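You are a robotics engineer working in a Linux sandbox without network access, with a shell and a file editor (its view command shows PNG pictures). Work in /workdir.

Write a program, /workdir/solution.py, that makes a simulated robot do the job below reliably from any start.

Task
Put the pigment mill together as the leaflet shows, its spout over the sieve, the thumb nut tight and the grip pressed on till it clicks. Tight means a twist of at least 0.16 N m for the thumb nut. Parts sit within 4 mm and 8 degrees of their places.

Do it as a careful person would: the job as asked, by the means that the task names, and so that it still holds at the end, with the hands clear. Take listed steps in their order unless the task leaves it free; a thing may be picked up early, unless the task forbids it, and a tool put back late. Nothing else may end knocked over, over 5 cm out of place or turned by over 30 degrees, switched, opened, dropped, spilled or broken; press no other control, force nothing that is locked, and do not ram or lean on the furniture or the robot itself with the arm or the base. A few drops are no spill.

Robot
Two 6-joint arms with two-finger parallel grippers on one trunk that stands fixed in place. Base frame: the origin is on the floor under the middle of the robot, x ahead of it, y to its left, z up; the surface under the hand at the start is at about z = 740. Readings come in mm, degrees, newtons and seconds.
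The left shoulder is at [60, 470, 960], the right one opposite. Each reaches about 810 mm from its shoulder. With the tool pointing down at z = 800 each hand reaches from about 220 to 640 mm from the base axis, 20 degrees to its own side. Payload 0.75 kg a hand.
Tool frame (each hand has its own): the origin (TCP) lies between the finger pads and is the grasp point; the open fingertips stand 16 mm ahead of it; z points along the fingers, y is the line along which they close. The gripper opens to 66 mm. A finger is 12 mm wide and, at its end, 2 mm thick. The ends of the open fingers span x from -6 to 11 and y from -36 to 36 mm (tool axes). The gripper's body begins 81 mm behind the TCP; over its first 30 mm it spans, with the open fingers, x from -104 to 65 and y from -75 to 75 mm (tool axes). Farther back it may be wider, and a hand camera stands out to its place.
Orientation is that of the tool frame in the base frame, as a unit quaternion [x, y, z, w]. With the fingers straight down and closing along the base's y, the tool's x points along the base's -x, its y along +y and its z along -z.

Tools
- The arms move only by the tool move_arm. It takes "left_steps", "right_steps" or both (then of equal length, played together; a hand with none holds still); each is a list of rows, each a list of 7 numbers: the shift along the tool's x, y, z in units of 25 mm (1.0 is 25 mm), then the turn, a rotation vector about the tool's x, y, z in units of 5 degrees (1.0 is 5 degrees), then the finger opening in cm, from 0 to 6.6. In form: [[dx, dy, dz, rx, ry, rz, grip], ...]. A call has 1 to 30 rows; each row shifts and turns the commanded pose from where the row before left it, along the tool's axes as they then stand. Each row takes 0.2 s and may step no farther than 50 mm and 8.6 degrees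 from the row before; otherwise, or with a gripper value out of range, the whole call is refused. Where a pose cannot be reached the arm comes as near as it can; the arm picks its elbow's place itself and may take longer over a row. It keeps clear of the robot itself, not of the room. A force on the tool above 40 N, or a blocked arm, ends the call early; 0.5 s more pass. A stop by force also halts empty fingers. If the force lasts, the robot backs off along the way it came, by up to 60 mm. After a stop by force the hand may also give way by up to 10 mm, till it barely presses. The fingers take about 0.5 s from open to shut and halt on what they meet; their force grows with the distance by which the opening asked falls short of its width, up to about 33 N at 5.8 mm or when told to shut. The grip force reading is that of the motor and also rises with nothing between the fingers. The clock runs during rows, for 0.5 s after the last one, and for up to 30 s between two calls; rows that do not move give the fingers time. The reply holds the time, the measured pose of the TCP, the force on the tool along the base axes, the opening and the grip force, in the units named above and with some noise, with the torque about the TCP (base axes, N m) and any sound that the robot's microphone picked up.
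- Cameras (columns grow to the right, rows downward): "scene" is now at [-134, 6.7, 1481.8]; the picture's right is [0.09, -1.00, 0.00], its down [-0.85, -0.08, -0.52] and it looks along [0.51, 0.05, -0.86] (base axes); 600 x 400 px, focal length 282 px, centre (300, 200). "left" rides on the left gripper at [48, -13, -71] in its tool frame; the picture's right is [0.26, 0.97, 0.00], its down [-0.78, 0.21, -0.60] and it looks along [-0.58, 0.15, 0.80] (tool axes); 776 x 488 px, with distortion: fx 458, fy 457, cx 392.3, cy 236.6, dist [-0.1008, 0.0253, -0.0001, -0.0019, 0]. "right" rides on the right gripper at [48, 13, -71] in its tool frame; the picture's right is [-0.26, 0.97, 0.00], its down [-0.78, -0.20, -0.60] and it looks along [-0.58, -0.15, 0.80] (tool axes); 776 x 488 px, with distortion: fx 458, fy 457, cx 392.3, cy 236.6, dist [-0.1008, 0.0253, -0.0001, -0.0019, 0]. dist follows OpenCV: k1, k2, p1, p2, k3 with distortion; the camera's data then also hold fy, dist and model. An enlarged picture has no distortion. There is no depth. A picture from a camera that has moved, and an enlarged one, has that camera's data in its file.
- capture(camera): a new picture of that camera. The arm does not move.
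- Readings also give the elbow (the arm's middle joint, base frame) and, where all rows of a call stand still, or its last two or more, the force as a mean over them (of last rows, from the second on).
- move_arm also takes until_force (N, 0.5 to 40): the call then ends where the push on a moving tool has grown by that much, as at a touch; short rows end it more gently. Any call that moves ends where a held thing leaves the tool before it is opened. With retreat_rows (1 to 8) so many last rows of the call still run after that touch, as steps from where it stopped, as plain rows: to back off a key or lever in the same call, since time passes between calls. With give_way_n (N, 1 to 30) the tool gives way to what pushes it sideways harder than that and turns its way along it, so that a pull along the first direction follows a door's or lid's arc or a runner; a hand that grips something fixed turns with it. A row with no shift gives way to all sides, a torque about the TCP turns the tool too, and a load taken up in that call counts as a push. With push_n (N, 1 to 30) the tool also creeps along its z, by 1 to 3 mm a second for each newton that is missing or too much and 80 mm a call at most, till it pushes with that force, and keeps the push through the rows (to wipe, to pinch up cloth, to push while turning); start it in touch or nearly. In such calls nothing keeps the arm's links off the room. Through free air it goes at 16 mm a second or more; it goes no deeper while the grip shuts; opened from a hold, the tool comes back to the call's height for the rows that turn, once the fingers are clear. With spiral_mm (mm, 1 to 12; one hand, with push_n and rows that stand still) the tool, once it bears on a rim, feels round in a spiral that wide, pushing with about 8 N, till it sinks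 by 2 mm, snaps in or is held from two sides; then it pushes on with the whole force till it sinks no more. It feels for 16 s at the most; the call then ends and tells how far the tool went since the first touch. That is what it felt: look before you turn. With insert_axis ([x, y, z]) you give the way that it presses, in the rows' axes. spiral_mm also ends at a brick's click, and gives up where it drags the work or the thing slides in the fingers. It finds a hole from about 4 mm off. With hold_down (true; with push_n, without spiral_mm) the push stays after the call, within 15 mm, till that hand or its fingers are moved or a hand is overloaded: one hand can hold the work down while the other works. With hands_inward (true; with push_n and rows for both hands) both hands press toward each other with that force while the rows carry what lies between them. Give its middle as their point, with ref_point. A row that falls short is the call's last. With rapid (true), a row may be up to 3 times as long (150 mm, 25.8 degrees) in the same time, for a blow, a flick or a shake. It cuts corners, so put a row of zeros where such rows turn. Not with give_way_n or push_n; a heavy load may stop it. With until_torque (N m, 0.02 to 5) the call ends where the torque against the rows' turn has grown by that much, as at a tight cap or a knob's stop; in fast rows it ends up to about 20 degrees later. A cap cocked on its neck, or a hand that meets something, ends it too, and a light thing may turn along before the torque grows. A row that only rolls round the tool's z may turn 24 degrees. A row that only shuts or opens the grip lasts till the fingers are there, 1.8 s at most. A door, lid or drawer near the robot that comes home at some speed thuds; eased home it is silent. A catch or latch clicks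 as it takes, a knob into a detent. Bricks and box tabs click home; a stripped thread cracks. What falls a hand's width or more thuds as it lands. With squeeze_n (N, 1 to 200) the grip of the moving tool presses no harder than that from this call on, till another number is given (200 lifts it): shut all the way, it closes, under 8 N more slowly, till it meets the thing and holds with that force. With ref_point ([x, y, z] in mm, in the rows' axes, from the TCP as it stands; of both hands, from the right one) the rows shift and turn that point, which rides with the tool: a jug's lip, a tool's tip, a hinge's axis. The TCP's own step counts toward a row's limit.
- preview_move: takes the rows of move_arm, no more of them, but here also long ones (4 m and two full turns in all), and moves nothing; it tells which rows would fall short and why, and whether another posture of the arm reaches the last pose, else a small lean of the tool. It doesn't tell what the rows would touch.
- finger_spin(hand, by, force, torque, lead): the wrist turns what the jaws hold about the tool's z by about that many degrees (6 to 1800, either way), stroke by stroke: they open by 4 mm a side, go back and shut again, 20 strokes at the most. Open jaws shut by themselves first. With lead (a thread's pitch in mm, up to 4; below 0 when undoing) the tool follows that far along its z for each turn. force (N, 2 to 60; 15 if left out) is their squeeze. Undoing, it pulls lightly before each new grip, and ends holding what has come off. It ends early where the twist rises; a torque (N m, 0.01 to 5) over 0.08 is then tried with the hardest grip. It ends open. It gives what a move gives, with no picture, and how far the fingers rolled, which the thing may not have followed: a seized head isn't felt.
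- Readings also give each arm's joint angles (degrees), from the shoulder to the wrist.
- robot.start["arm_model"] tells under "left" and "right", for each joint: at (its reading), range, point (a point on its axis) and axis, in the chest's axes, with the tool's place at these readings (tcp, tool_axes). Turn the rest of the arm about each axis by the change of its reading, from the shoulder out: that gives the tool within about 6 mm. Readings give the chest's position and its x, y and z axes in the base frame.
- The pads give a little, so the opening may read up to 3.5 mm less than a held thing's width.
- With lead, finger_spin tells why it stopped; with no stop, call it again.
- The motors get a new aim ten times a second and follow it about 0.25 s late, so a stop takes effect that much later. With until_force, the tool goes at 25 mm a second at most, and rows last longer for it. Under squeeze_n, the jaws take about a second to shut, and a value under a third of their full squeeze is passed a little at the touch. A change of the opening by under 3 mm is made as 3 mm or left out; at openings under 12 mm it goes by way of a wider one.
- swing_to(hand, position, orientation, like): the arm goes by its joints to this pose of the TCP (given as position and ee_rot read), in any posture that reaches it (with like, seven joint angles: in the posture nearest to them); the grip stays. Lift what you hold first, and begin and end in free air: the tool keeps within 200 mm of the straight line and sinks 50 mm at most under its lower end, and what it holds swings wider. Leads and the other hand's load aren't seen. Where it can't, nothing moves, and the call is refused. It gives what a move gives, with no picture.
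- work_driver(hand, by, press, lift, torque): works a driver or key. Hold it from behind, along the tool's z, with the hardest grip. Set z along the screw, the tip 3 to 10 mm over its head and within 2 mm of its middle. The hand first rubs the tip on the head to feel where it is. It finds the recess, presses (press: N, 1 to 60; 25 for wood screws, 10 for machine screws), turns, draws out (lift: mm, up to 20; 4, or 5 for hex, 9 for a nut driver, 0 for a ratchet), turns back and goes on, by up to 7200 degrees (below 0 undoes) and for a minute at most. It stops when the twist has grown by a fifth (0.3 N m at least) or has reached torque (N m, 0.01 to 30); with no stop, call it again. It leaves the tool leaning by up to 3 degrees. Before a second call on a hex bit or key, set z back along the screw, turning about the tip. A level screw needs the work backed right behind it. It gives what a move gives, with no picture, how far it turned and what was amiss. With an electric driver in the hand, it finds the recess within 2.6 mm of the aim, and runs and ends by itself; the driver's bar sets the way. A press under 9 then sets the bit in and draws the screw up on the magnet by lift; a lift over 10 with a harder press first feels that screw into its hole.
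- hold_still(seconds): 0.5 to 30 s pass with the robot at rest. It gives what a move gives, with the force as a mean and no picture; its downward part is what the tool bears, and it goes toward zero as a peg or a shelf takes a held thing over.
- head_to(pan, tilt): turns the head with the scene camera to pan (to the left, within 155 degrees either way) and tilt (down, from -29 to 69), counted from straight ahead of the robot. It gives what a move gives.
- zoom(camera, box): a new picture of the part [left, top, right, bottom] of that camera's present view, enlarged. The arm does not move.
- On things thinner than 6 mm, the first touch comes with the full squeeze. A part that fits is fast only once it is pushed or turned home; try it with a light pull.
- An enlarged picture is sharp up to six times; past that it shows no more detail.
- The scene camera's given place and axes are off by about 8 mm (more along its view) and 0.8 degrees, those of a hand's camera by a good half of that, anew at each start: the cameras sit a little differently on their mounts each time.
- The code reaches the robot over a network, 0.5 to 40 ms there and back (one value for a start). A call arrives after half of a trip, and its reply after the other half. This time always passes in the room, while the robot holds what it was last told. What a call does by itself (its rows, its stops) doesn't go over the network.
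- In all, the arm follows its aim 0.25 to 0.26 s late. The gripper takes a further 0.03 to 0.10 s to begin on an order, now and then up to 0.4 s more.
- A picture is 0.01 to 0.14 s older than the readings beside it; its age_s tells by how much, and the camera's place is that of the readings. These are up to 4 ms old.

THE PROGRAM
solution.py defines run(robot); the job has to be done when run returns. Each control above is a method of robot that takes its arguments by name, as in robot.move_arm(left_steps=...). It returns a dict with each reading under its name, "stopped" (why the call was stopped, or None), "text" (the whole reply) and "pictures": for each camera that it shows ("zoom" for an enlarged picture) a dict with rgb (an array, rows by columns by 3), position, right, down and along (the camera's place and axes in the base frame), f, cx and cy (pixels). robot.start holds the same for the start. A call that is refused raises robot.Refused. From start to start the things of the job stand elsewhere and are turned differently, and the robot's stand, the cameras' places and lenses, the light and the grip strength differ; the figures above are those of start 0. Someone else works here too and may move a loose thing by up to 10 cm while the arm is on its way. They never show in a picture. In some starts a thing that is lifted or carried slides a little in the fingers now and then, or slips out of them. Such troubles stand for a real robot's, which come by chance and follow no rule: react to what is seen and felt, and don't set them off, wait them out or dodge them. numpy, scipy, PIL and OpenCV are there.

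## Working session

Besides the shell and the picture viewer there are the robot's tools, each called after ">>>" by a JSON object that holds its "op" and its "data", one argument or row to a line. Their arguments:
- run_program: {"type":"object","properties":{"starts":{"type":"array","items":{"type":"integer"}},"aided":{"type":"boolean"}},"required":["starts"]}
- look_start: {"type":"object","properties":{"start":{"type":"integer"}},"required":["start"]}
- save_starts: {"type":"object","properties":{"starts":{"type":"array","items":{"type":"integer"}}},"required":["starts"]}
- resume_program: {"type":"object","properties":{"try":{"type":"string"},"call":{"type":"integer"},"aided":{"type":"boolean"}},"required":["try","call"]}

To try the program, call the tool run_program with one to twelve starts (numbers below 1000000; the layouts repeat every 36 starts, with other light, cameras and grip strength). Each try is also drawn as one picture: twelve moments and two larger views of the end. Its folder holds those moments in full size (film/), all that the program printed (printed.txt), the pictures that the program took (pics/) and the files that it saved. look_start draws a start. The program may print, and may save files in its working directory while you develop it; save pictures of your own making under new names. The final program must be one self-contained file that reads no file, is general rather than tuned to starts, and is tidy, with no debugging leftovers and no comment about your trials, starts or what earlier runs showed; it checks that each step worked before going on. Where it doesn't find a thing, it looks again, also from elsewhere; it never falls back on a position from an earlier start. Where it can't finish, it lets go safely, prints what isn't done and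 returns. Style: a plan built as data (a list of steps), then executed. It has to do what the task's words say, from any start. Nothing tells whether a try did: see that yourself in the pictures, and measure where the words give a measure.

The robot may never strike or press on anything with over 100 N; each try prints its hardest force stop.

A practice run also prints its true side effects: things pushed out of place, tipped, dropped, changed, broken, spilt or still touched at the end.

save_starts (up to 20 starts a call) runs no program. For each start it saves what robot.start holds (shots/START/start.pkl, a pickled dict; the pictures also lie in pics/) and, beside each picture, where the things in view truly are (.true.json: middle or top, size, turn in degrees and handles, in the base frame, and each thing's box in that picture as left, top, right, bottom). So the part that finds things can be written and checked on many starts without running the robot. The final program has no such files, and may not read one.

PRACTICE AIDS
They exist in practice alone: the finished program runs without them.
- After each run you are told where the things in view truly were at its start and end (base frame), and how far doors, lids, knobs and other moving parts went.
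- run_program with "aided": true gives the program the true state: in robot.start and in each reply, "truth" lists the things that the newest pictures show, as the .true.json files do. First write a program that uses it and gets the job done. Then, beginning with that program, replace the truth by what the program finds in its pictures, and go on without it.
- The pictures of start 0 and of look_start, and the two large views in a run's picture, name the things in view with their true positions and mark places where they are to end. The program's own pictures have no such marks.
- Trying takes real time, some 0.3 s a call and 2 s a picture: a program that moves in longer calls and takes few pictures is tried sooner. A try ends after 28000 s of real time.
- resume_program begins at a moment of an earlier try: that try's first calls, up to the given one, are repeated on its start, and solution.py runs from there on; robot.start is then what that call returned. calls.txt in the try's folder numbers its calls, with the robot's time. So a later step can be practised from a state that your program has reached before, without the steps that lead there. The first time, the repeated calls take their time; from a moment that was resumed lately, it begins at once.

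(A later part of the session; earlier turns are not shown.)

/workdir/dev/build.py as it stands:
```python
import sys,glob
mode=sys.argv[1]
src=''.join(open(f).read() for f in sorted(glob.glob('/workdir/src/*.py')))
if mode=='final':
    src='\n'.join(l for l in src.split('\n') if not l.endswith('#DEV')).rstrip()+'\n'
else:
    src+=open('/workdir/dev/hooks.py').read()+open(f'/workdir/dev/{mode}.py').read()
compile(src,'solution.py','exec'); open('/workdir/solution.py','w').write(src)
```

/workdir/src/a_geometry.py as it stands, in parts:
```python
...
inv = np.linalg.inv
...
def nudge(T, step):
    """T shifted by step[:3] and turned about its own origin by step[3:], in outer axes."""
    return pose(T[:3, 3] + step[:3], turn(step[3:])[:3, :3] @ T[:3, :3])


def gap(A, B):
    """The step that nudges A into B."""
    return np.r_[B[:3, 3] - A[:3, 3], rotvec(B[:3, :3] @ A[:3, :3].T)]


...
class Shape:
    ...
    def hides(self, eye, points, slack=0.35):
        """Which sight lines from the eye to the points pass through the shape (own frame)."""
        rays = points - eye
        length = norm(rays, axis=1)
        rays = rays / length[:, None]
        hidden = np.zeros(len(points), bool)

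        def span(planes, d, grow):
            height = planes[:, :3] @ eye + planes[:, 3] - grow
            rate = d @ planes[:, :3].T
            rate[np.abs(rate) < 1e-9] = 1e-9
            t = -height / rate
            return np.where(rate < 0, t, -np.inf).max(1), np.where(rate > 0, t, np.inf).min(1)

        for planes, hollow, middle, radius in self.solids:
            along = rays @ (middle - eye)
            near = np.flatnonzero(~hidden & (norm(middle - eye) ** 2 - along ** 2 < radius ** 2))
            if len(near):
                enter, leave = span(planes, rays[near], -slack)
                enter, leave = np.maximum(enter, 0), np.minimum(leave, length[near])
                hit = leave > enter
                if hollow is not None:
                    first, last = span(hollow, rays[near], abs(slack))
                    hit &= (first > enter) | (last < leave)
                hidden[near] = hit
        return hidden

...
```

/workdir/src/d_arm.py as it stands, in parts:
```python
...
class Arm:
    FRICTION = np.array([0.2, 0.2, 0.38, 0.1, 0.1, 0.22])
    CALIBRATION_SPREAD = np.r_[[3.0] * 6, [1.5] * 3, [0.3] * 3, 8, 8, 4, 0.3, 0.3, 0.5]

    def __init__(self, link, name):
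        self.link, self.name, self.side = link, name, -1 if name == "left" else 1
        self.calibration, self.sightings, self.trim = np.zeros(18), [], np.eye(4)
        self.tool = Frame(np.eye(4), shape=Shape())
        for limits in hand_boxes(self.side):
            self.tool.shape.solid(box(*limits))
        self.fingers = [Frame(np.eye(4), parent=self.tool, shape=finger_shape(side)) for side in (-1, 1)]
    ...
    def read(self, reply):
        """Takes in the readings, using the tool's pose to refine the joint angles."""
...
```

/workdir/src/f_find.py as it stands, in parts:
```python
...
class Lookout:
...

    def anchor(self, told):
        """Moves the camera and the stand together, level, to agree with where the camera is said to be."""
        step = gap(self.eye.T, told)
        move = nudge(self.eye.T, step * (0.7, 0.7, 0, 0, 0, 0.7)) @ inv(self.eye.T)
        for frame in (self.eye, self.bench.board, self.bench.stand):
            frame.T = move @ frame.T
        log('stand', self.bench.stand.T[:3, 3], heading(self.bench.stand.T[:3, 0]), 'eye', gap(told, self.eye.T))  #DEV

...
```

```bash
cd /workdir/runs/011_start13 && cut -c1-260 log.txt | head -120
```

```text
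[7 11s 13] fit_stand [0.76 0.76 0.64 0.64 0.65 0.65 0.65]
[15 11s 17] fit_stand [0.71 0.71 0.7 ]
[15 11s 17] #2 stand 0.71
[15 11s 17] stand [498.55  40.05 752.  ] -90.05149094723015 eye [-4.52  2.41 21.49 -0.47  0.11  0.02]
[15 11s 17] found cup 0.87 [ 343.36 -202.56  766.  ] 0.0
[15 11s 17] found sieve 0.91 [331.82  10.29 760.64] 0.0
[15 11s 17] found pan 0.88 [536.03 242.49 762.68] 0.0
[15 11s 17] found bed stone 0.82 [414.12 371.22 766.5 ] 0.0
[15 11s 17] found runner stone 0.91 [382.51 230.77 767.51] 0.0
[15 11s 17] found crank 0.75 [ 564.4  -271.28  778.46] 1.0
[15 11s 17] found collar 0.89 [369.31 145.62 757.58] 0.0
[15 11s 17] found thumb nut 0.72 [339.09 -85.92 758.68] 1.0
[15 11s 17] found grip 0.76 [ 466.   -378.79  764.17] 84.0
[22 23s 27] left camera [ 49.37 -13.45 -68.85] [0.85 0.93 0.86 0.88 0.77 0.87]
[24 24s 28] #4 calib 0 [0. 0. 0. 0. 0. 0.]
[26 28s 32] #5 calib 0 [0. 0. 0. 0. 0. 0.]
[28 34s 38] #6 calib 0 [0. 0. 0. 0. 0. 0.]
[30 36s 41] #7 calib 0 [0. 0. 0. 0. 0. 0.]
[32 41s 45] #8 calib 0 [0. 0. 0. 0. 0. 0.]
[34 46s 50] #9 calib 0 [0. 0. 0. 0. 0. 0.]
[36 51s 54] #10 calib 0 [0. 0. 0. 0. 0. 0.]
[38 54s 57] #11 calib 0 [0. 0. 0. 0. 0. 0.]
[40 56s 59] #12 calib 0 [0. 0. 0. 0. 0. 0.]
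[42 59s 62] #13 calib 0 [0. 0. 0. 0. 0. 0.]
[44 63s 65] #14 calib 0 [0. 0. 0. 0. 0. 0.]
[46 66s 68] #15 calib 0 [0. 0. 0. 0. 0. 0.]
[46 66s 68] Traceback (most recent call last):
  File "solution.py", line 1572, in run
    for a in f.arms: f.calibrate(a)
                     ~~~~~~~~~~~^^^
  File "solution.py", line 1314, in calibrate
    raise Trouble(f"the {arm.name} hand does not see the stand")
<run_path>.Trouble: the left hand does not see the stand
```

```bash
cd /workdir && python3 - <<'E'
p='src/a_geometry.py'; s=open(p).read()
s=s.replace('''                enter, leave = np.maximum(enter, 0), np.minimum(leave, length[near])
                hit = leave > enter
''','''                leave = np.minimum(leave, length[near])
                hit = (leave > enter) & (enter > 0)
''');open(p,'w').write(s)
p='src/f_find.py'; s=open(p).read()
old=s[s.index("    def anchor"):s.index("        for frame in (self.eye, self.bench.board")]
new='''    def anchor(self, told):
        """Moves the camera and the stand together, level, to agree with the line that the camera is said to look along."""
        step = gap(self.eye.T, told)
        step[:3] -= 0.9 * told[:3, 2] * step[2] / told[2, 2]
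        move = nudge(self.eye.T, step * (1, 1, 0, 0, 0, 0.5)) @ inv(self.eye.T)
'''
s=s.replace(old,new); open(p,'w').write(s)
p='src/d_arm.py'; s=open(p).read()
s=s.replace("8, 8, 4, 0.3, 0.3, 0.5]","10, 10, 4, 0.3, 0.3, 0.6]");open(p,'w').write(s)
E
python3 dev/build.py e1
```

```text
(no output)
```

>>> {"op": "run_program", "data": {
  "starts": [13],
  "aided": true
}}

```text
start 13: the program ran to its end; ended at 450 s after 321 calls; force stops 0; side effects: none; picture: runs/012_start13/film.png
truly, at the start (base frame, mm): china cup middle [318.0, -202.0, 769.0], turned -153.0 degrees; brass sieve middle [307.0, 10.0, 762.0], turned -121.0 degrees; copper pan middle [507.0, 254.0, 763.0], turned 105.0 degrees; grey bed stone middle [388.0, 370.0, 768.0], turned 5.0 degrees; red runner stone middle [357.0, 230.0, 769.0], turned 116.0 degrees; crank arm middle [539.0, -253.0, 780.0], turned -90.0 degrees; brass collar middle [344.0, 145.0, 759.0], turned -165.0 degrees; thumb nut middle [314.0, -86.0, 760.0], turned 107.0 degrees; wooden grip middle [442.0, -378.0, 765.0], turned -107.0 degrees; mill stand middle [474.0, 0.0, 835.0], turned -90.0 degrees; mill work board middle [444.0, 5.0, 751.0], turned -90.0 degrees; mill leaflet middle [736.0, -15.0, 873.0], turned -84.0 degrees; blue work t-shirt middle [482.0, 552.0, 784.0], its own corners (two of the hem, then the upper outer ends) [[576.0, 560.0, 744.0], [472.0, 533.0, 742.0], [563.0, 681.0, 752.0], [551.0, 493.0, 741.0]], the middle of its top edge [372.0, 584.0, 744.0], 12% lying open
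truly, at the end (base frame, mm): china cup middle [474.0, -47.0, 781.0], turned 0.0 degrees; brass sieve middle [474.0, -47.0, 801.0], turned 180.0 degrees; copper pan middle [474.0, 27.0, 833.0], turned -90.0 degrees; grey bed stone middle [475.0, 40.0, 843.0], turned 90.0 degrees; red runner stone middle [474.0, 40.0, 876.0], turned 180.0 degrees; crank arm middle [539.0, -253.0, 780.0], turned -90.0 degrees; brass collar middle [344.0, 145.0, 759.0], turned -165.0 degrees; thumb nut middle [314.0, -86.0, 760.0], turned 106.0 degrees; wooden grip middle [440.0, -378.0, 765.0], turned -165.0 degrees; mill stand middle [474.0, 0.0, 835.0], turned -90.0 degrees; mill work board middle [444.0, 5.0, 751.0], turned -90.0 degrees; mill leaflet middle [736.0, -15.0, 873.0], turned -84.0 degrees
part)
  File "solution.py", line 1492, in bring
    stations, legs = self.bench.route(part)
                     ~~~~~~~~~~~~~~~~^^^^^^
  File "solution.py", line 1086, in route
    raise Trouble(f"no grip takes the {part.name} to its place")
<run_path>.Trouble: no grip takes the crank to its place
```

```bash
cd /workdir/runs/012_start13 && cut -c1-260 log.txt | grep -v found | head -120
```

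```text
[7 11s 12] fit_stand [0.77 0.77 0.64 0.64 0.64 0.65 0.64]
[15 11s 16] fit_stand [0.72 0.72 0.72]
[15 11s 16] #2 stand 0.72
[15 11s 16] stand [487.03  37.89 752.  ] -90.04301909922124 eye [-16.1   -0.02  21.4   -0.46   0.1    0.04]
[22 23s 25] left camera [ 49.37 -13.45 -68.84] [0.84 0.94 0.86 0.88 0.77 0.86]
[24 24s 26] #4 calib 0.73 [12.22 -4.04  0.79  0.9  -1.84  1.96]
[24 24s 27] left calibration [-0.37  0.84 -1.12 -2.39 -0.07  1.9  -0.1  -0.09 -0.   -0.04  0.01 -0.02  0.32 -6.04  0.19  0.03 -0.03  0.01] rms [0.   0.01 0.   0.01 0.   0.01]
[26 28s 31] #5 calib 0.72 [-1.99 -2.84 -1.11 -0.15 -0.63 -0.2 ]
[26 28s 31] left calibration [ 0.07  1.09 -0.84 -2.81 -0.48  2.55  1.51 -0.36 -0.84  0.15 -0.03 -0.02  2.97 -5.51  2.41 -0.   -0.06 -0.  ] rms [0.   0.15 0.14 0.04 0.08 0.03]
[28 36s 37] #6 calib 0.7 [ 3.17 -3.76  3.44 -0.19  0.01 -0.27]
[28 36s 38] left calibration [ 0.63  0.61 -0.55 -2.38 -0.15  2.98  2.18 -0.18 -0.66  0.06 -0.07 -0.03 10.21 -4.23  0.81  0.19 -0.39 -0.02] rms [0.03 0.16 0.15 0.03 0.05 0.03]
[30 39s 42] #7 calib 0.66 [ 0.32 -0.94 -0.74  0.01 -0.06  0.03]
[30 39s 42] left calibration [ 0.64  0.64 -0.47 -2.39 -0.25  3.01  1.43 -0.17 -1.58  0.04 -0.07 -0.03 10.09 -3.98  0.08  0.18 -0.4  -0.03] rms [0.21 0.26 0.27 0.02 0.05 0.06]
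[32 43s 46] #8 calib 0.7 [-0.22  0.04 -0.13 -0.04 -0.01 -0.03]
[32 43s 46] left calibration [ 0.63  0.63 -0.48 -2.39 -0.22  2.99  1.46 -0.18 -1.66  0.05 -0.08 -0.03 10.09 -4.11 -0.22  0.17 -0.4  -0.02] rms [0.21 0.23 0.25 0.02 0.04 0.05]
[34 48s 51] #9 calib 0.74 [ 0.25  0.38 -0.58 -0.03  0.02  0.03]
[34 48s 51] left calibration [ 0.66  0.49 -0.43 -2.36 -0.19  3.03  1.48 -0.27 -1.71  0.05 -0.1  -0.03 10.66 -4.01 -0.65  0.25 -0.38 -0.03] rms [0.19 0.19 0.29 0.02 0.04 0.04]
[42 64s 65] right camera [ 48.    10.7  -78.08] [0.94 0.9  0.91 0.9  0.93 0.68]
[44 66s 67] #10 calib 0.74 [11.06 -2.61  1.85  0.29 -0.48  0.16]
[44 66s 67] right calibration [-0.82  0.15 -0.5   0.02 -0.21 -1.02 -0.05 -0.05  0.   -0.01  0.01 -0.01  3.24 -0.15  0.05  0.01  0.01 -0.03] rms [0.01 0.   0.   0.   0.   0.  ]
[46 70s 72] #11 calib 0.72 [ 3.37  1.37 -1.28 -0.54  0.64  0.14]
[46 70s 72] right calibration [ 0.22  0.57 -0.88 -0.38 -0.19  0.19  0.47 -0.23 -0.39 -0.09  0.    0.    9.25 -6.17  1.3   0.03  0.04  0.01] rms [0.05 0.01 0.01 0.   0.03 0.01]
[48 77s 77] #12 calib 0.75 [ 1.92  1.73  1.39 -0.17  0.05  0.03]
[48 77s 78] right calibration [-0.04  0.17 -0.31 -0.48 -0.28 -0.09  1.29  0.11 -0.6  -0.1  -0.   -0.    9.56 -2.3   1.17  0.12  0.12 -0.  ] rms [0.16 0.04 0.21 0.04 0.03 0.04]
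[50 82s 83] #13 calib 0.73 [-0.87 -0.6  -0.27 -0.05  0.    0.05]
[50 82s 83] right calibration [-0.03 -0.1  -0.01 -0.48 -0.32 -0.1   1.29  0.23 -1.47 -0.11 -0.   -0.   10.32 -1.61 -0.18  0.1   0.13 -0.  ] rms [0.28 0.17 0.16 0.04 0.02 0.05]
[52 87s 88] #14 calib 0.75 [ 0.24 -0.73 -0.02  0.15  0.07 -0.03]
[52 87s 88] right calibration [ 0.04 -0.23  0.04 -0.48 -0.31 -0.01  1.26  0.4  -1.52 -0.1  -0.01 -0.   11.12 -2.06 -0.6   0.07  0.16  0.  ] rms [0.23 0.19 0.17 0.06 0.03 0.04]
[54 91s 92] #15 calib 0.74 [ 0.16  0.46 -0.68 -0.09  0.05 -0.07]
[54 91s 92] right calibration [ 0.09 -0.14 -0.02 -0.47 -0.31  0.04  1.18  0.73 -1.52 -0.05 -0.02  0.   11.5  -2.67 -0.36  0.07  0.17  0.  ] rms [0.24 0.18 0.24 0.06 0.03 0.05]
[55 97s 96] CHECKPOINT ready 55
[55 97s 97] route cup 0.29 [(np.float64(0.29), 'right')] [array([ 331.84, -204.69,  749.14]), array([486.96, -50.41, 763.8 ])]
[55 97s 97]  grasp right z [ 0.11 -0.23 -0.97] -> [ 0.    0.26 -0.97] q [ 53.08  29.26 109.9  -17.3   49.24 -51.15] [ 41.42  53.17  58.78  13.43  59.05 125.67]
[57 103s 103] #16 spot cup 0.91 [-1.95 -0.38  2.89 -0.49 -0.33  0.  ]
[59 105s 105] #17 spot cup 0.85 [-0.04  0.34  0.37  0.04 -0.05  0.  ]
[60 107s 106]   settle [ 0.52 -0.84 -0.33 -0.24 -0.19  0.07]
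[61 108s 109] width 49.0
[63 110s 113] #18 hand cup 0.82 [ 0.4  -0.17 -0.4   0.21  0.02  0.07]
[65 122s 129] watch 4.54 hidden 0.5 sight [ 0.51 -0.66 -0.55] dist 260.0
[67 127s 136] #19 hand cup 0.85 [ 0.01  0.01 -0.03 -0.01 -0.03  0.01]
[69 127s 138] #20 measure cup [0.86 0.72 0.48 0.66] [-0.64  1.26 -0.88 -0.07  0.12 -0.14] [ 0.14 -0.88 -0.77  0.02  0.01 -0.15] [ 0.01 -0.   -0.02  0.01  0.01  0.01]
[69 127s 138]  align [ 2.5   1.34 -6.64  0.43 -0.53  0.  ]
[70 129s 140]   settle [ 1.77  0.72  2.94  0.18 -0.18 -0.25]
[71 130s 141]   settle [ 0.61  1.43  3.32  0.36 -0.02  0.21]
[72 132s 143]   settle [ 0.66  1.29  3.01  0.33 -0.04  0.12]
[74 132s 144] #22 measure cup [0.84 0.78 0.51 0.64] [ 0.09 -0.07 -0.01 -0.01  0.04 -0.05] [ 0.27  0.11 -0.01  0.01 -0.03  0.01] [ 0.02  0.02 -0.01 -0.04  0.03 -0.  ]
[74 132s 144]  align [ 0.57  1.49  3.02  0.31 -0.04 -0.  ]
[75 133s 146]   settle [-0.23  0.5   0.91  0.16  0.06 -0.08]
[76 134s 147]   settle [ 0.91  0.16  0.43  0.03 -0.31 -0.24]
[77 135s 148]   settle [-0.54  0.1   0.23  0.    0.09 -0.22]
[79 135s 149] #24 measure cup [0.85 0.75 0.43 0.64] [ 0.14 -0.07 -0.02  0.06  0.01 -0.01] [ 0.05 -0.03  0.01 -0.02 -0.01 -0.01] [-0.02 -0.    0.   -0.   -0.02  0.01]
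[79 135s 150]  align [-0.7   0.17  0.25 -0.03  0.08 -0.  ]
[80 137s 151]   settle [ 0.14  1.96  0.66  0.55 -0.06 -0.05]
[81 138s 153]   settle [ 0.92  0.94  0.36  0.27 -0.25 -0.1 ]
[82 139s 154]   settle [-0.13 -0.33 -0.06 -0.09  0.09 -0.26]
[84 139s 156] #26 measure cup [0.84 0.75 0.4  0.65] [ 0.02 -0.12  0.07  0.02  0.08  0.01] [-0.25  0.06 -0.31  0.02 -0.   -0.07] [-0.03  0.03  0.01 -0.06 -0.05 -0.01]
[84 139s 156]  align [-0.17 -0.23 -0.13 -0.06  0.07  0.  ]
[85 141s 158]   lower 7.0 [-1.   -0.49 -3.41 -0.06 -0.1   0.22]
[86 142s 159]   lower 4.0 [-0.99 -0.55 -2.14 -0.22  0.41  0.07]
[87 142s 162]   lower 1.0 [ 0.29  0.83  0.4   0.07 -0.01  0.01]
[88 143s 164]   lower 0 [ 0.32  0.85  1.4  -0.    0.03  0.04]
[88 143s 164] height -0.10080986982234208
[92 147s 169] #28 measure cup [0.9  0.8  0.5  0.64] [-0.19 -0.17  0.    0.25 -0.08  0.02] [-0.07  0.02  0.28 -0.02  0.    0.16] [-0.68 -0.29 -0.03  0.36  0.08 -0.  ]
[92 147s 169] SEATED cup [-0.37  0.56 -0.13  0.37 -0.2  90.15]
[92 147s 169] CHECKPOINT cup 92
[92 147s 170] route sieve 0.13 [(np.float64(0.13), 'right')] [array([320.32,   8.03, 750.65]), array([486.96, -50.41, 790.8 ])]
[92 147s 170]  grasp right z [-0.22  0.13 -0.97] -> [ 0.    0.26 -0.97] q [56.64 51.32 65.36 16.17 65.41 80.73] [ 41.29  50.49  58.51  12.76  62.02 126.23]
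[95 158s 179] #30 spot sieve 0.79 [-0.17  0.67  2.9   4.5   2.03  0.02]
[97 160s 181] #31 spot sieve 0.9 [ 0.46 -1.29 -0.47 -3.2  -1.09  0.04]
[98 162s 183]   settle [-1.41  0.01  1.05  0.24  0.07  0.11]
[99 163s 184]   settle [-0.31  0.84  2.78  0.24  0.01  0.01]
[100 164s 184] width 50.9
[102 167s 188] #32 hand sieve 0.77 [ 1.41 -0.1  -2.15  0.44 -0.48  0.14]
[103 173s 194] watch 2.49 hidden 0.0 sight [ 0.51 -0.66 -0.55] dist 260.0
[105 178s 201] #33 hand sieve 0.79 [-0.01 -0.01 -0.07  0.13 -0.12  0.02]
[107 178s 203] #34 measure sieve [0.79 0.72 0.48 0.69 0.   0.75] [-0.65  1.07 -1.5  -0.07 -0.12  0.04] [ 0.36 -0.92 -0.77 -0.04 -0.02 -0.07] [-0.07  0.03  0.03 -0.19 -0.28 -0.06]
[107 178s 203]  align [ 1.75 -0.98 -8.38  0.45  0.07  0.  ]
[108 180s 205]   settle [ 0.45  0.31  1.62  0.13 -0.06 -0.13]
[109 181s 206]   settle [-1.41 -0.58 -1.34 -0.32  0.38  0.03]
[110 182s 207]   settle [-0.49  0.44  0.99 -0.07  0.02  0.04]
[112 182s 209] #36 measure sieve [0.8  0.72 0.43 0.68 0.   0.73] [-0.5   0.32  0.33 -0.1  -0.09  0.05] [ 0.    0.09 -0.04  0.01  0.   -0.04] [-0.   -0.04 -0.01  0.18  0.01  0.05]
[112 182s 209]  align [ 0.    0.14  0.66  0.02 -0.07  0.  ]
[113 184s 211]   lower 7.6 [ 0.77 -0.    0.63  0.08 -0.28  0.18]
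[114 185s 214]   lower 4.6 [ 0.82  0.33  3.62  0.22 -0.25  0.06]
[114 185s 214] height 6.733544367825971
[117 186s 217] #38 measure sieve [0.83 0.71 0.5  0.68 0.   0.72] [ 0.14 -0.07  0.1  -0.01 -0.08  0.03] [-0.2   0.33 -0.09  0.01  0.02 -0.06] [-0.08  0.01 -0.08 -0.02 -0.55 -0.01]
[117 186s 217]  align [-1.3  -0.46  0.87  0.45  0.39  0.  ]
[118 188s 219]   settle [ 0.58  0.29  2.38  0.28 -0.07 -0.11]
[119 189s 220]   settle [ 1.34  1.21  2.57  0.35 -0.16 -0.13]
[120 190s 221]   settle [ 0.44 -0.19 -0.11  0.03 -0.08 -0.07]
[122 190s 223] #40 measure sieve [0.82 0.7  0.46 0.69 0.   0.75] [ 0.08 -0.11 -0.28 -0.02 -0.01 -0.01] [ 0.05  0.03 -0.05  0.   -0.04 -0.04] [ 0.   -0.01  0.01  0.04  0.02  0.01]
[122 190s 223]  align [ 0.4  -0.06  0.19  0.03 -0.1   0.  ]
[123 191s 225]   lower 8.1 [ 0.06 -0.61 -0.18  0.11  0.39  0.04]
[124 192s 226]   lower 5.1 [ 0.13 -0.53  0.15 -0.19  0.21 -0.02]
[125 193s 228]   lower 2.1 [-0.23  0.77  0.41  0.15  0.15  0.1 ]
[126 194s 230]   lower 0 [-0.12  0.69  1.4   0.22 -0.06  0.05]
[126 194s 230] height -0.07834041831267768
[130 198s 236] #42 measure sieve [0.88 0.73 0.69 0.67 0.   0.6 ] [ 0.18 -0.56 -0.16  0.16  0.06  0.01] [-0.17 -0.2   0.23 -0.05 -0.01  0.12] [-0.35 -0.31  0.14 -0.01  0.04  0.  ]
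[130 198s 236] SEATED sieve [ -0.45   0.47   0.06   0.17   0.15 -89.59]
[130 198s 236] CHECKPOINT sieve 130
[130 198s 238] route pan 4.02 [(np.float64(4.02), 'left')] [array([524.59, 240.34, 751.37]), array([487.03,  37.89, 821.8 ])]
[130 198s 238]  grasp left z [ 0.25  0.44 -0.87] -> [-0.35 -0.36 -0.87] q [ 36.26  57.63  56.14 -28.27  73.53 105.66] [  34.7    49.08   58.77   32.94   79.06 -109.3 ]
[133 212s 249] #44 spot pan 0.8 [-1.77 -0.57  2.06 -0.12  0.19 -0.2 ]
[135 214s 251] #45 spot pan 0.79 [-0.03 -0.25  0.17 -0.13 -0.    0.29]
[136 216s 253]   settle [-0.25  0.08  0.66 -0.32  0.03  0.32]
[137 217s 256] width 2.7
[139 220s 260] #46 hand pan 0.73 [ 0.56 -0.33 -1.23 -0.74  0.32 -1.16]
[141 231s 273] watch 2.25 hidden 0.17 sight [ 0.96  0.14 -0.24] dist 210.0
[143 238s 281] #47 hand pan 0.68 [0.03 0.09 0.12 0.06 0.06 0.17]
[145 238s 283] #48 measure pan [0.65 0.75 0.43 0.77 0.03 0.   0.   0.85] [-0.28 -1.31 -0.92 -0.05  0.19 -0.1 ] [ 0.8   0.28 -0.57  0.06 -0.21 -0.  ] [-0.14 -0.04 -0.01  0.49 -0.28  0.59]
[145 238s 283]  align [ 1.38 -0.54  4.23 -0.64 -0.67  1.1 ]
[146 240s 285]   settle [ 0.4  -0.64 11.11 -0.69 -0.69 -0.33]
[147 241s 286]   settle [ 0.97 -0.8   6.93 -0.69 -0.73 -0.34]
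[148 242s 288]   settle [ 0.57  0.05  2.64 -0.23 -0.35  0.12]
[150 242s 289] #50 measure pan [0.67 0.77 0.4  0.77 0.57 0.   0.78 0.86] [ 0.28 -0.12  0.41 -0.23  0.25 -0.16] [-0.53 -0.37  0.31  0.03  0.06  0.22] [ 0.09  0.03  0.06 -0.21  0.18 -0.27]
[150 242s 289]  align [ 0.65  0.32  2.69 -0.1  -0.44 -0.06]
[151 244s 291]   settle [-1.62 -1.45  4.04 -0.49  0.31  0.02]
[152 245s 292]   settle [-0.75 -0.71 -0.62 -0.28  0.05 -0.01]
[154 245s 294] #52 measure pan [0.67 0.79 0.39 0.77 0.59 0.   0.6  0.85] [-0.02 -0.09 -0.05  0.07 -0.04 -0.01] [ 0.17  0.23  0.02  0.03 -0.03 -0.11] [-0.   -0.01 -0.02 -0.02 -0.   -0.02]
[154 245s 294]  align [-0.76 -0.78 -0.42 -0.35  0.09 -0.03]
```

```bash
cd /workdir/runs/012_start13 && cut -c1-230 log.txt | grep -v found | tail -n +121 | grep -v settle | head -120
```

```text
[155 247s 296]   lower 67.4 [ 0.71  0.41  6.18  0.18 -0.38 -0.06]
[157 247s 298] #54 measure pan [0.67 0.77 0.4  0.76 0.62 0.   0.59 0.84] [-0.21  0.2  -0.15  0.1  -0.12  0.08] [ 0.21  0.34 -0.19 -0.01 -0.03 -0.13] [-0.05  0.02  0.03  0.1  -0.08  0.16]
[157 247s 298]  align [ -0.67  -0.67 -74.57  -0.23   0.44   0.17]
[162 253s 306] #56 measure pan [0.66 0.78 0.7  0.61 0.   0.55 0.   0.83] [ 0.17  0.28 -0.56 -0.11 -0.12  0.04] [ 0.03 -0.23  0.4  -0.09  0.11  0.03] [ 0.1  -0.1  -0.19 -0.18 -0.   -0.4 ]
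[162 253s 306]  align [ 0.11 -0.54  2.2  -0.02  0.01 -0.43]
[167 257s 312] #58 measure pan [0.66 0.77 0.68 0.62 0.   0.56 0.   0.82] [-0.41 -0.16  0.03  0.04  0.04 -0.02] [-0.06  0.05  0.02  0.02  0.01  0.  ] [-0.01 -0.03  0.01 -0.01 -0.02 -0.08]
[167 257s 312]  align [-0.14 -2.13  2.6  -0.42  0.09 -0.09]
[172 261s 318] #60 measure pan [0.65 0.77 0.67 0.62 0.   0.55 0.   0.82] [ 0.3   0.1   0.16  0.05 -0.03  0.02] [-0.27 -0.16 -0.25  0.04  0.03  0.1 ] [ 0.01 -0.02 -0.04 -0.05 -0.01 -0.11]
[172 261s 318]  align [-2.09  0.81  0.62  0.01  0.49 -0.01]
[177 265s 324] #62 measure pan [0.65 0.78 0.73 0.62 0.   0.53 0.   0.83] [-0.1   0.03 -0.28 -0.01 -0.01  0.01] [ 0.03  0.06  0.03  0.01 -0.03  0.01] [-0.    0.01  0.   -0.01 -0.03 -0.05]
[177 265s 324]  align [-0.38  0.03  0.3  -0.01  0.12 -0.09]
[178 266s 326]   lower 31.4 [-0.75 -0.25 -1.59  0.02  0.56  0.15]
[179 267s 328]   lower 28.4 [ 0.77  0.76  0.68  0.15  0.02 -0.13]
[180 268s 330]   lower 25.4 [ 0.13  0.05  2.04 -0.12  0.06 -0.1 ]
[181 270s 333]   lower 19.4 [ 0.37 -0.08  1.38 -0.1  -0.06 -0.16]
[182 271s 335]   lower 13.4 [-0.55 -0.33 -0.55  0.13  0.19 -0.06]
[183 272s 338]   lower 7.4 [-0.64 -0.11  1.64 -0.13  0.03 -0.08]
[184 274s 340]   lower 1.4 [-0.51  0.39  1.59 -0.27 -0.21 -0.23]
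[185 275s 343]   lower 0 [-0.3   0.47  2.39 -0.24 -0.08 -0.  ]
[185 275s 343] height 1.0952038536701139
[189 278s 348] #64 measure pan [0.78 0.72 0.73 0.66 0.   0.59 0.   0.82] [-0.11  0.11  0.72  0.09  0.19  0.  ] [ 0.49  0.27  0.32  0.02  0.13 -0.26] [-0.04 -0.65 -0.21  0.3   0.33 -0.44]
[189 278s 348] SEATED pan [-0.31 -0.28  0.88  0.06  0.25 -0.44]
[189 278s 348] CHECKPOINT pan 189
[189 278s 348] route bed stone 0.93 [(np.float64(0.93), 'left')] [array([402.38, 368.77, 751.35]), array([487.03,  37.89, 826.4 ])]
[189 278s 348]  grasp left z [ 0.05 -0.5  -0.86] -> [ 0.5  -0.   -0.87] q [  -1.09   23.46  127.55   55.66   39.14 -133.66] [ 52.57  44.    66.99 -27.22  54.    64.91]
[193 290s 358] #66 spot bed stone 0.69 [-1.22  0.55  2.12  0.05  0.31 -0.23]
[195 292s 360] #67 spot bed stone 0.65 [-0.05  0.16  0.44 -0.05 -0.07  0.23]
[198 297s 367] width 56.6
[200 299s 371] #68 hand bed stone 0.66 [ 0.99 -0.   -0.24 -0.42  0.18 -1.01]
[202 310s 385] watch 2.48 hidden 0.25 sight [-0.14  0.96 -0.24] dist 210.0
[204 316s 392] #69 hand bed stone 0.65 [ 0.04  0.03  0.21 -0.06  0.16 -0.23]
[206 316s 395] #70 measure bed stone [0.64 0.7  0.45 0.7  0.   0.   0.   0.   0.74 0.68] [ 0.54 -0.17 -0.58 -0.1  -0.01 -0.01] [ 0.71  1.44 -0.98  0.34  0.14 -0.09] [ 0.01 -0.01  0.03 -0.14  0.02 -0.27]
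[206 316s 395]  align [ 2.14  0.36  1.7  -0.28 -0.93 -0.52]
[211 320s 400] #72 measure bed stone [0.64 0.69 0.51 0.66 0.   0.   0.   0.   0.7  0.69] [ 0.15  0.32 -0.02  0.02  0.01 -0.01] [-0.36 -0.06 -0.08  0.03  0.04 -0.05] [-0.   -0.   -0.04 -0.07  0.   -0.13]
[211 320s 400]  align [ 1.02 -0.36  1.57  0.02 -0.16 -0.01]
[212 322s 402]   lower 65.4 [ 0.27 -0.25 -5.39  0.46  0.39  0.09]
[213 323s 403]   lower 59.4 [ 0.04  0.28 -0.31  0.19  0.16 -0.2 ]
[214 324s 405]   lower 53.4 [-0.72 -0.39 -2.66  0.06  0.22 -0.44]
[215 325s 406]   lower 47.4 [-0.6   0.33 -3.45  0.47  0.44 -0.27]
[216 326s 407]   lower 41.4 [-0.42  0.52 -0.28  0.23  0.13 -0.32]
[217 327s 408]   lower 35.4 [-0.4  -0.61 -2.    0.09  0.21 -0.33]
[218 328s 409]   lower 29.4 [-0.4  -0.55 -2.54  0.07  0.29 -0.26]
[219 330s 411]   lower 23.4 [-0.42 -0.91 -2.14  0.02  0.2  -0.2 ]
[220 331s 412]   lower 17.4 [-1.   -0.37 -1.79  0.08  0.3  -0.43]
[221 332s 413]   lower 11.4 [-0.7  -0.72 -2.81  0.18  0.3  -0.42]
[222 333s 414]   lower 5.4 [-1.41 -0.36 -2.83  0.07  0.26 -0.54]
[223 334s 415]   lower 0 [-0.02 -0.03 -1.58  0.18 -0.01 -0.16]
[225 334s 417] #74 measure bed stone [0.65 0.58 0.5  0.62 0.   0.   0.   0.   0.73 0.63] [-0.23 -0.22 -0.29  0.21 -0.24 -0.33] [-0.18  0.05  0.57 -0.18 -0.14  0.12] [ 0.04  0.04 -0.06  0.2   0.    0.54]
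[225 334s 417]  align [ 0.21  0.04  0.83 -0.48  0.24  1.06]
[226 336s 418]   lower 26.3 [-0.2  -1.    0.06 -0.23 -0.08 -0.19]
[227 337s 420]   lower 23.3 [ 0.69 -0.49  1.5  -0.06 -0.46 -0.23]
[228 338s 423]   lower 20.3 [ 0.67 -0.31  4.51 -0.12 -0.41 -0.17]
[228 338s 423] height 23.2824265689228
[231 339s 426] #76 measure bed stone [0.63 0.62 0.48 0.69 0.   0.   0.   0.   0.73 0.63] [-0.1   0.09  0.14  0.02  0.06 -0.11] [ 0.12 -0.05  0.15 -0.04  0.01 -0.1 ] [ 0.01  0.02 -0.01  0.16  0.09  0.31]
[231 339s 426]  align [-0.07 -1.09  0.86 -0.1  -0.11  0.39]
[236 343s 433] #78 measure bed stone [0.63 0.6  0.52 0.65 0.   0.   0.   0.53 0.73 0.63] [ 0.26 -0.1  -0.28 -0.01  0.01 -0.01] [ 0.04 -0.08 -0.15 -0.    0.01 -0.01] [ 0.   -0.01 -0.   -0.02 -0.01 -0.08]
[236 343s 433]  align [ 1.05 -0.41 -0.06  0.09 -0.14 -0.04]
[241 347s 439] #80 measure bed stone [0.63 0.59 0.52 0.65 0.   0.   0.   0.43 0.74 0.61] [ 0.04 -0.19  0.36 -0.03  0.01 -0.  ] [ 0.03  0.04 -0.08  0.01  0.01  0.02] [0.02 0.01 0.02 0.01 0.03 0.01]
[241 347s 439]  align [ 0.37  1.13  1.22  0.31 -0.03  0.26]
[246 351s 444] #82 measure bed stone [0.65 0.61 0.55 0.68 0.   0.   0.   0.56 0.73 0.62] [-0.25  0.01  0.07 -0.01 -0.02 -0.05] [-0.08 -0.03  0.1  -0.02 -0.01 -0.03] [-0.01  0.   -0.01 -0.3  -0.   -0.42]
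[246 351s 444]  align [ 1.07  0.27  0.64  0.24 -0.13 -0.33]
[251 355s 451] #84 measure bed stone [0.63 0.63 0.53 0.66 0.   0.   0.   0.6  0.72 0.63] [ 0.19  0.11 -0.13  0.03  0.06  0.07] [ 0.01 -0.02  0.03  0.01  0.    0.03] [-0.01  0.01  0.04  0.05  0.01  0.07]
[251 355s 451]  align [-0.23 -0.76  0.08 -0.08 -0.03 -0.19]
[255 360s 456]   lower 26.9 [-0.15  0.56 -2.49  0.29  0.21  0.19]
[256 361s 458]   lower 23.9 [ 0.71  0.01  0.43  0.04 -0.09  0.21]
[257 362s 459]   lower 20.9 [ 0.29 -0.16  0.48 -0.05 -0.05  0.3 ]
[258 363s 461]   lower 14.9 [ 0.77 -0.38  0.27 -0.06 -0.09  0.3 ]
[259 365s 464]   lower 8.9 [ 0.55 -0.53 -0.16  0.08  0.    0.32]
[260 366s 467]   lower 2.9 [ 0.59 -0.35  0.42  0.19  0.05  0.3 ]
[261 367s 469]   lower 0 [ 0.65 -0.26  3.11  0.12 -0.09  0.17]
[261 367s 469] height 1.6073190457316286
[265 371s 476] #86 measure bed stone [0.76 0.62 0.84 0.61 0.   0.   0.   0.55 0.81 0.63] [-0.29 -0.05  0.46 -0.11  0.08  0.12] [-0.11  0.22 -0.11 -0.04  0.07  0.03] [-0.16 -0.03 -0.09  0.34 -0.47 -0.69]
[265 371s 476] SEATED bed stone [  0.53  -0.24   1.52  -0.88  -0.71 179.47]
[265 371s 476] CHECKPOINT bed stone 265
[265 371s 478] route runner stone 0.64 [(np.float64(0.64), 'left')] [array([370.94, 228.57, 750.81]), array([487.03,  37.89, 857.6 ])]
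[265 371s 478]  grasp left z [-0.28 -0.25 -0.93] -> [ 0.1  -0.37 -0.92] q [ 26.51  31.61 108.03  29.35  52.56  46.55] [ 40.73  40.12  66.96  17.94  55.01 136.73]
[268 383s 487] #88 spot runner stone 0.82 [-0.11 -0.02  2.69 -0.46  0.28  0.22]
[270 385s 490] #89 spot runner stone 0.7 [-0.02 -0.02  0.11 -0.41  0.38  0.08]
[273 389s 494] width 54.7
[275 392s 498] #90 hand runner stone 0.65 [ 1.37  0.19  1.9  -1.73  0.24  1.54]
[276 397s 503] watch 1.77 hidden 0.0 sight [ 0.11  0.97 -0.24] dist 210.0
[278 403s 510] #91 hand runner stone 0.68 [-1.55 -0.07  3.71  0.38 -0.11  0.88]
[280 403s 512] #92 measure runner stone [0.69 0.76 0.31 0.68 0.   0.   0.55 0.   0.86 0.84 0.   0.69] [-0.37 -1.33 -0.27  0.21  0.1   0.02] [ 0.12  1.61  0.39 -0.02  0.09 -0.07] [-0.08  0.05  0.01 -0.14 -0.21 -0.08]
[280 403s 512]  align [ 0.6  -0.31 -1.73 -1.4   0.06  0.98]
[285 407s 518] #94 measure runner stone [0.68 0.76 0.31 0.63 0.   0.   0.55 0.   0.88 0.85 0.   0.69] [-0.36 -0.27 -0.06  0.14  0.05 -0.03] [-0.16 -0.05  0.03 -0.03 -0.   -0.04] [ 0.06 -0.01 -0.02  0.05  0.12  0.03]
[285 407s 518]  align [ 0.66 -1.08  1.84 -0.26 -0.08  0.03]
[288 409s 521] #96 measure runner stone [0.65 0.75 0.35 0.65 0.   0.   0.58 0.   0.87 0.85 0.   0.69] [ 0.1  -0.19  0.22  0.1  -0.05  0.02] [ 0.11  0.08 -0.39  0.03  0.01 -0.05] [ 0.02 -0.02  0.    0.02  0.01  0.02]
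[288 409s 522]  align [-0.38  0.26  0.03 -0.33  0.05  0.03]
[289 410s 523]   lower 62.9 [-0.22 -0.52  1.87  0.13  0.17 -0.05]
[290 412s 525]   lower 59.9 [-0.74  0.28  1.33  0.1   0.18  0.13]
[291 413s 527]   lower 56.9 [-0.54  0.07 -1.38  0.05  0.12 -0.07]
[292 414s 529]   lower 50.9 [ 0.07 -0.2  -1.12  0.08  0.13 -0.01]
[293 415s 530]   lower 44.9 [-0.21  0.24  0.39  0.03  0.12  0.02]
[294 416s 533]   lower 38.9 [-0.42 -0.01 -0.4  -0.01  0.11  0.09]
[295 417s 535]   lower 32.9 [-0.9   0.43  0.91 -0.08  0.11  0.04]
[296 419s 538]   lower 26.9 [-0.95  0.28  0.8  -0.06  0.25  0.21]
[297 420s 541]   lower 20.9 [-0.95  0.53  0.23 -0.09  0.14  0.22]
[298 421s 543]   lower 14.9 [-1.13  0.19 -0.59  0.04  0.21  0.23]
[299 423s 545]   lower 8.9 [-1.28  0.28 -1.04  0.19  0.31 -0.25]
[300 424s 547]   lower 2.9 [-0.03  0.03  1.26 -0.06  0.27 -0.02]
[301 425s 550]   lower 0 [-0.01 -0.03  4.06  0.08  0.04 -0.19]
[301 425s 550] height 2.5474965492147703
[304 429s 558] #98 measure runner stone [0.65 0.74 0.38 0.67 0.   0.   0.57 0.   0.87 0.85 0.   0.69] [-0.08 -0.19 -0.13  0.02  0.02 -0.  ] [-0.14  0.03  0.04 -0.01 -0.06 -0.03] [ 0.   -0.02 -0.    0.08  0.03  0.03]
[304 429s 558]  align [ 0.06 -0.3   0.46 -0.34  0.22  0.37]
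[305 431s 560]   lower 62.4 [-0.68  0.1  -0.71  0.04  0.1   0.14]
[306 432s 562]   lower 59.4 [-1.27 -0.14 -0.15  0.02  0.44  0.1 ]
[307 433s 565]   lower 56.4 [-0.95 -0.03  1.48  0.12  0.4   0.06]
[308 434s 568]   lower 50.4 [-0.74  0.17 -1.43  0.19  0.44  0.1 ]
[309 435s 570]   lower 44.4 [-0.95  0.27  0.27  0.08  0.45  0.24]
[310 437s 573]   lower 38.4 [-0.87  0.25  1.98 -0.09  0.36  0.4 ]
[311 438s 576]   lower 32.4 [-0.85  0.39  1.79 -0.13  0.23  0.51]
[312 439s 578]   lower 26.4 [-0.81 -0.14  0.05  0.13  0.38  0.13]
[313 441s 581]   lower 20.4 [-1.14  0.15  0.16  0.1   0.31 -0.17]
[314 442s 584]   lower 14.4 [-1.27  0.3   0.05  0.07  0.32 -0.18]
[315 443s 588]   lower 8.4 [-0.71  0.56  2.58  0.04  0.14 -0.16]
[316 445s 591]   lower 2.4 [-1.63 -0.06  1.45  0.1   0.21 -0.05]
[317 446s 594]   lower 0 [-0.35 -1.07  3.38 -0.42 -0.12 -0.12]
[317 446s 594] height 1.928982649590921
[321 450s 600] #100 measure runner stone [0.84 0.76 0.37 0.58 0.   0.   0.   0.   0.88 0.83 0.   0.67] [ 0.12  0.21 -0.66 -0.09 -0.07  0.01] [-0.03 -1.47 -1.52  0.65  0.05  0.06] [-0.17  0.65 -0.48  0.92  0.27  0.01]
[321 450s 600] SEATED runner stone [ -0.49  -0.61   1.45   0.27   0.52 -90.11]
```

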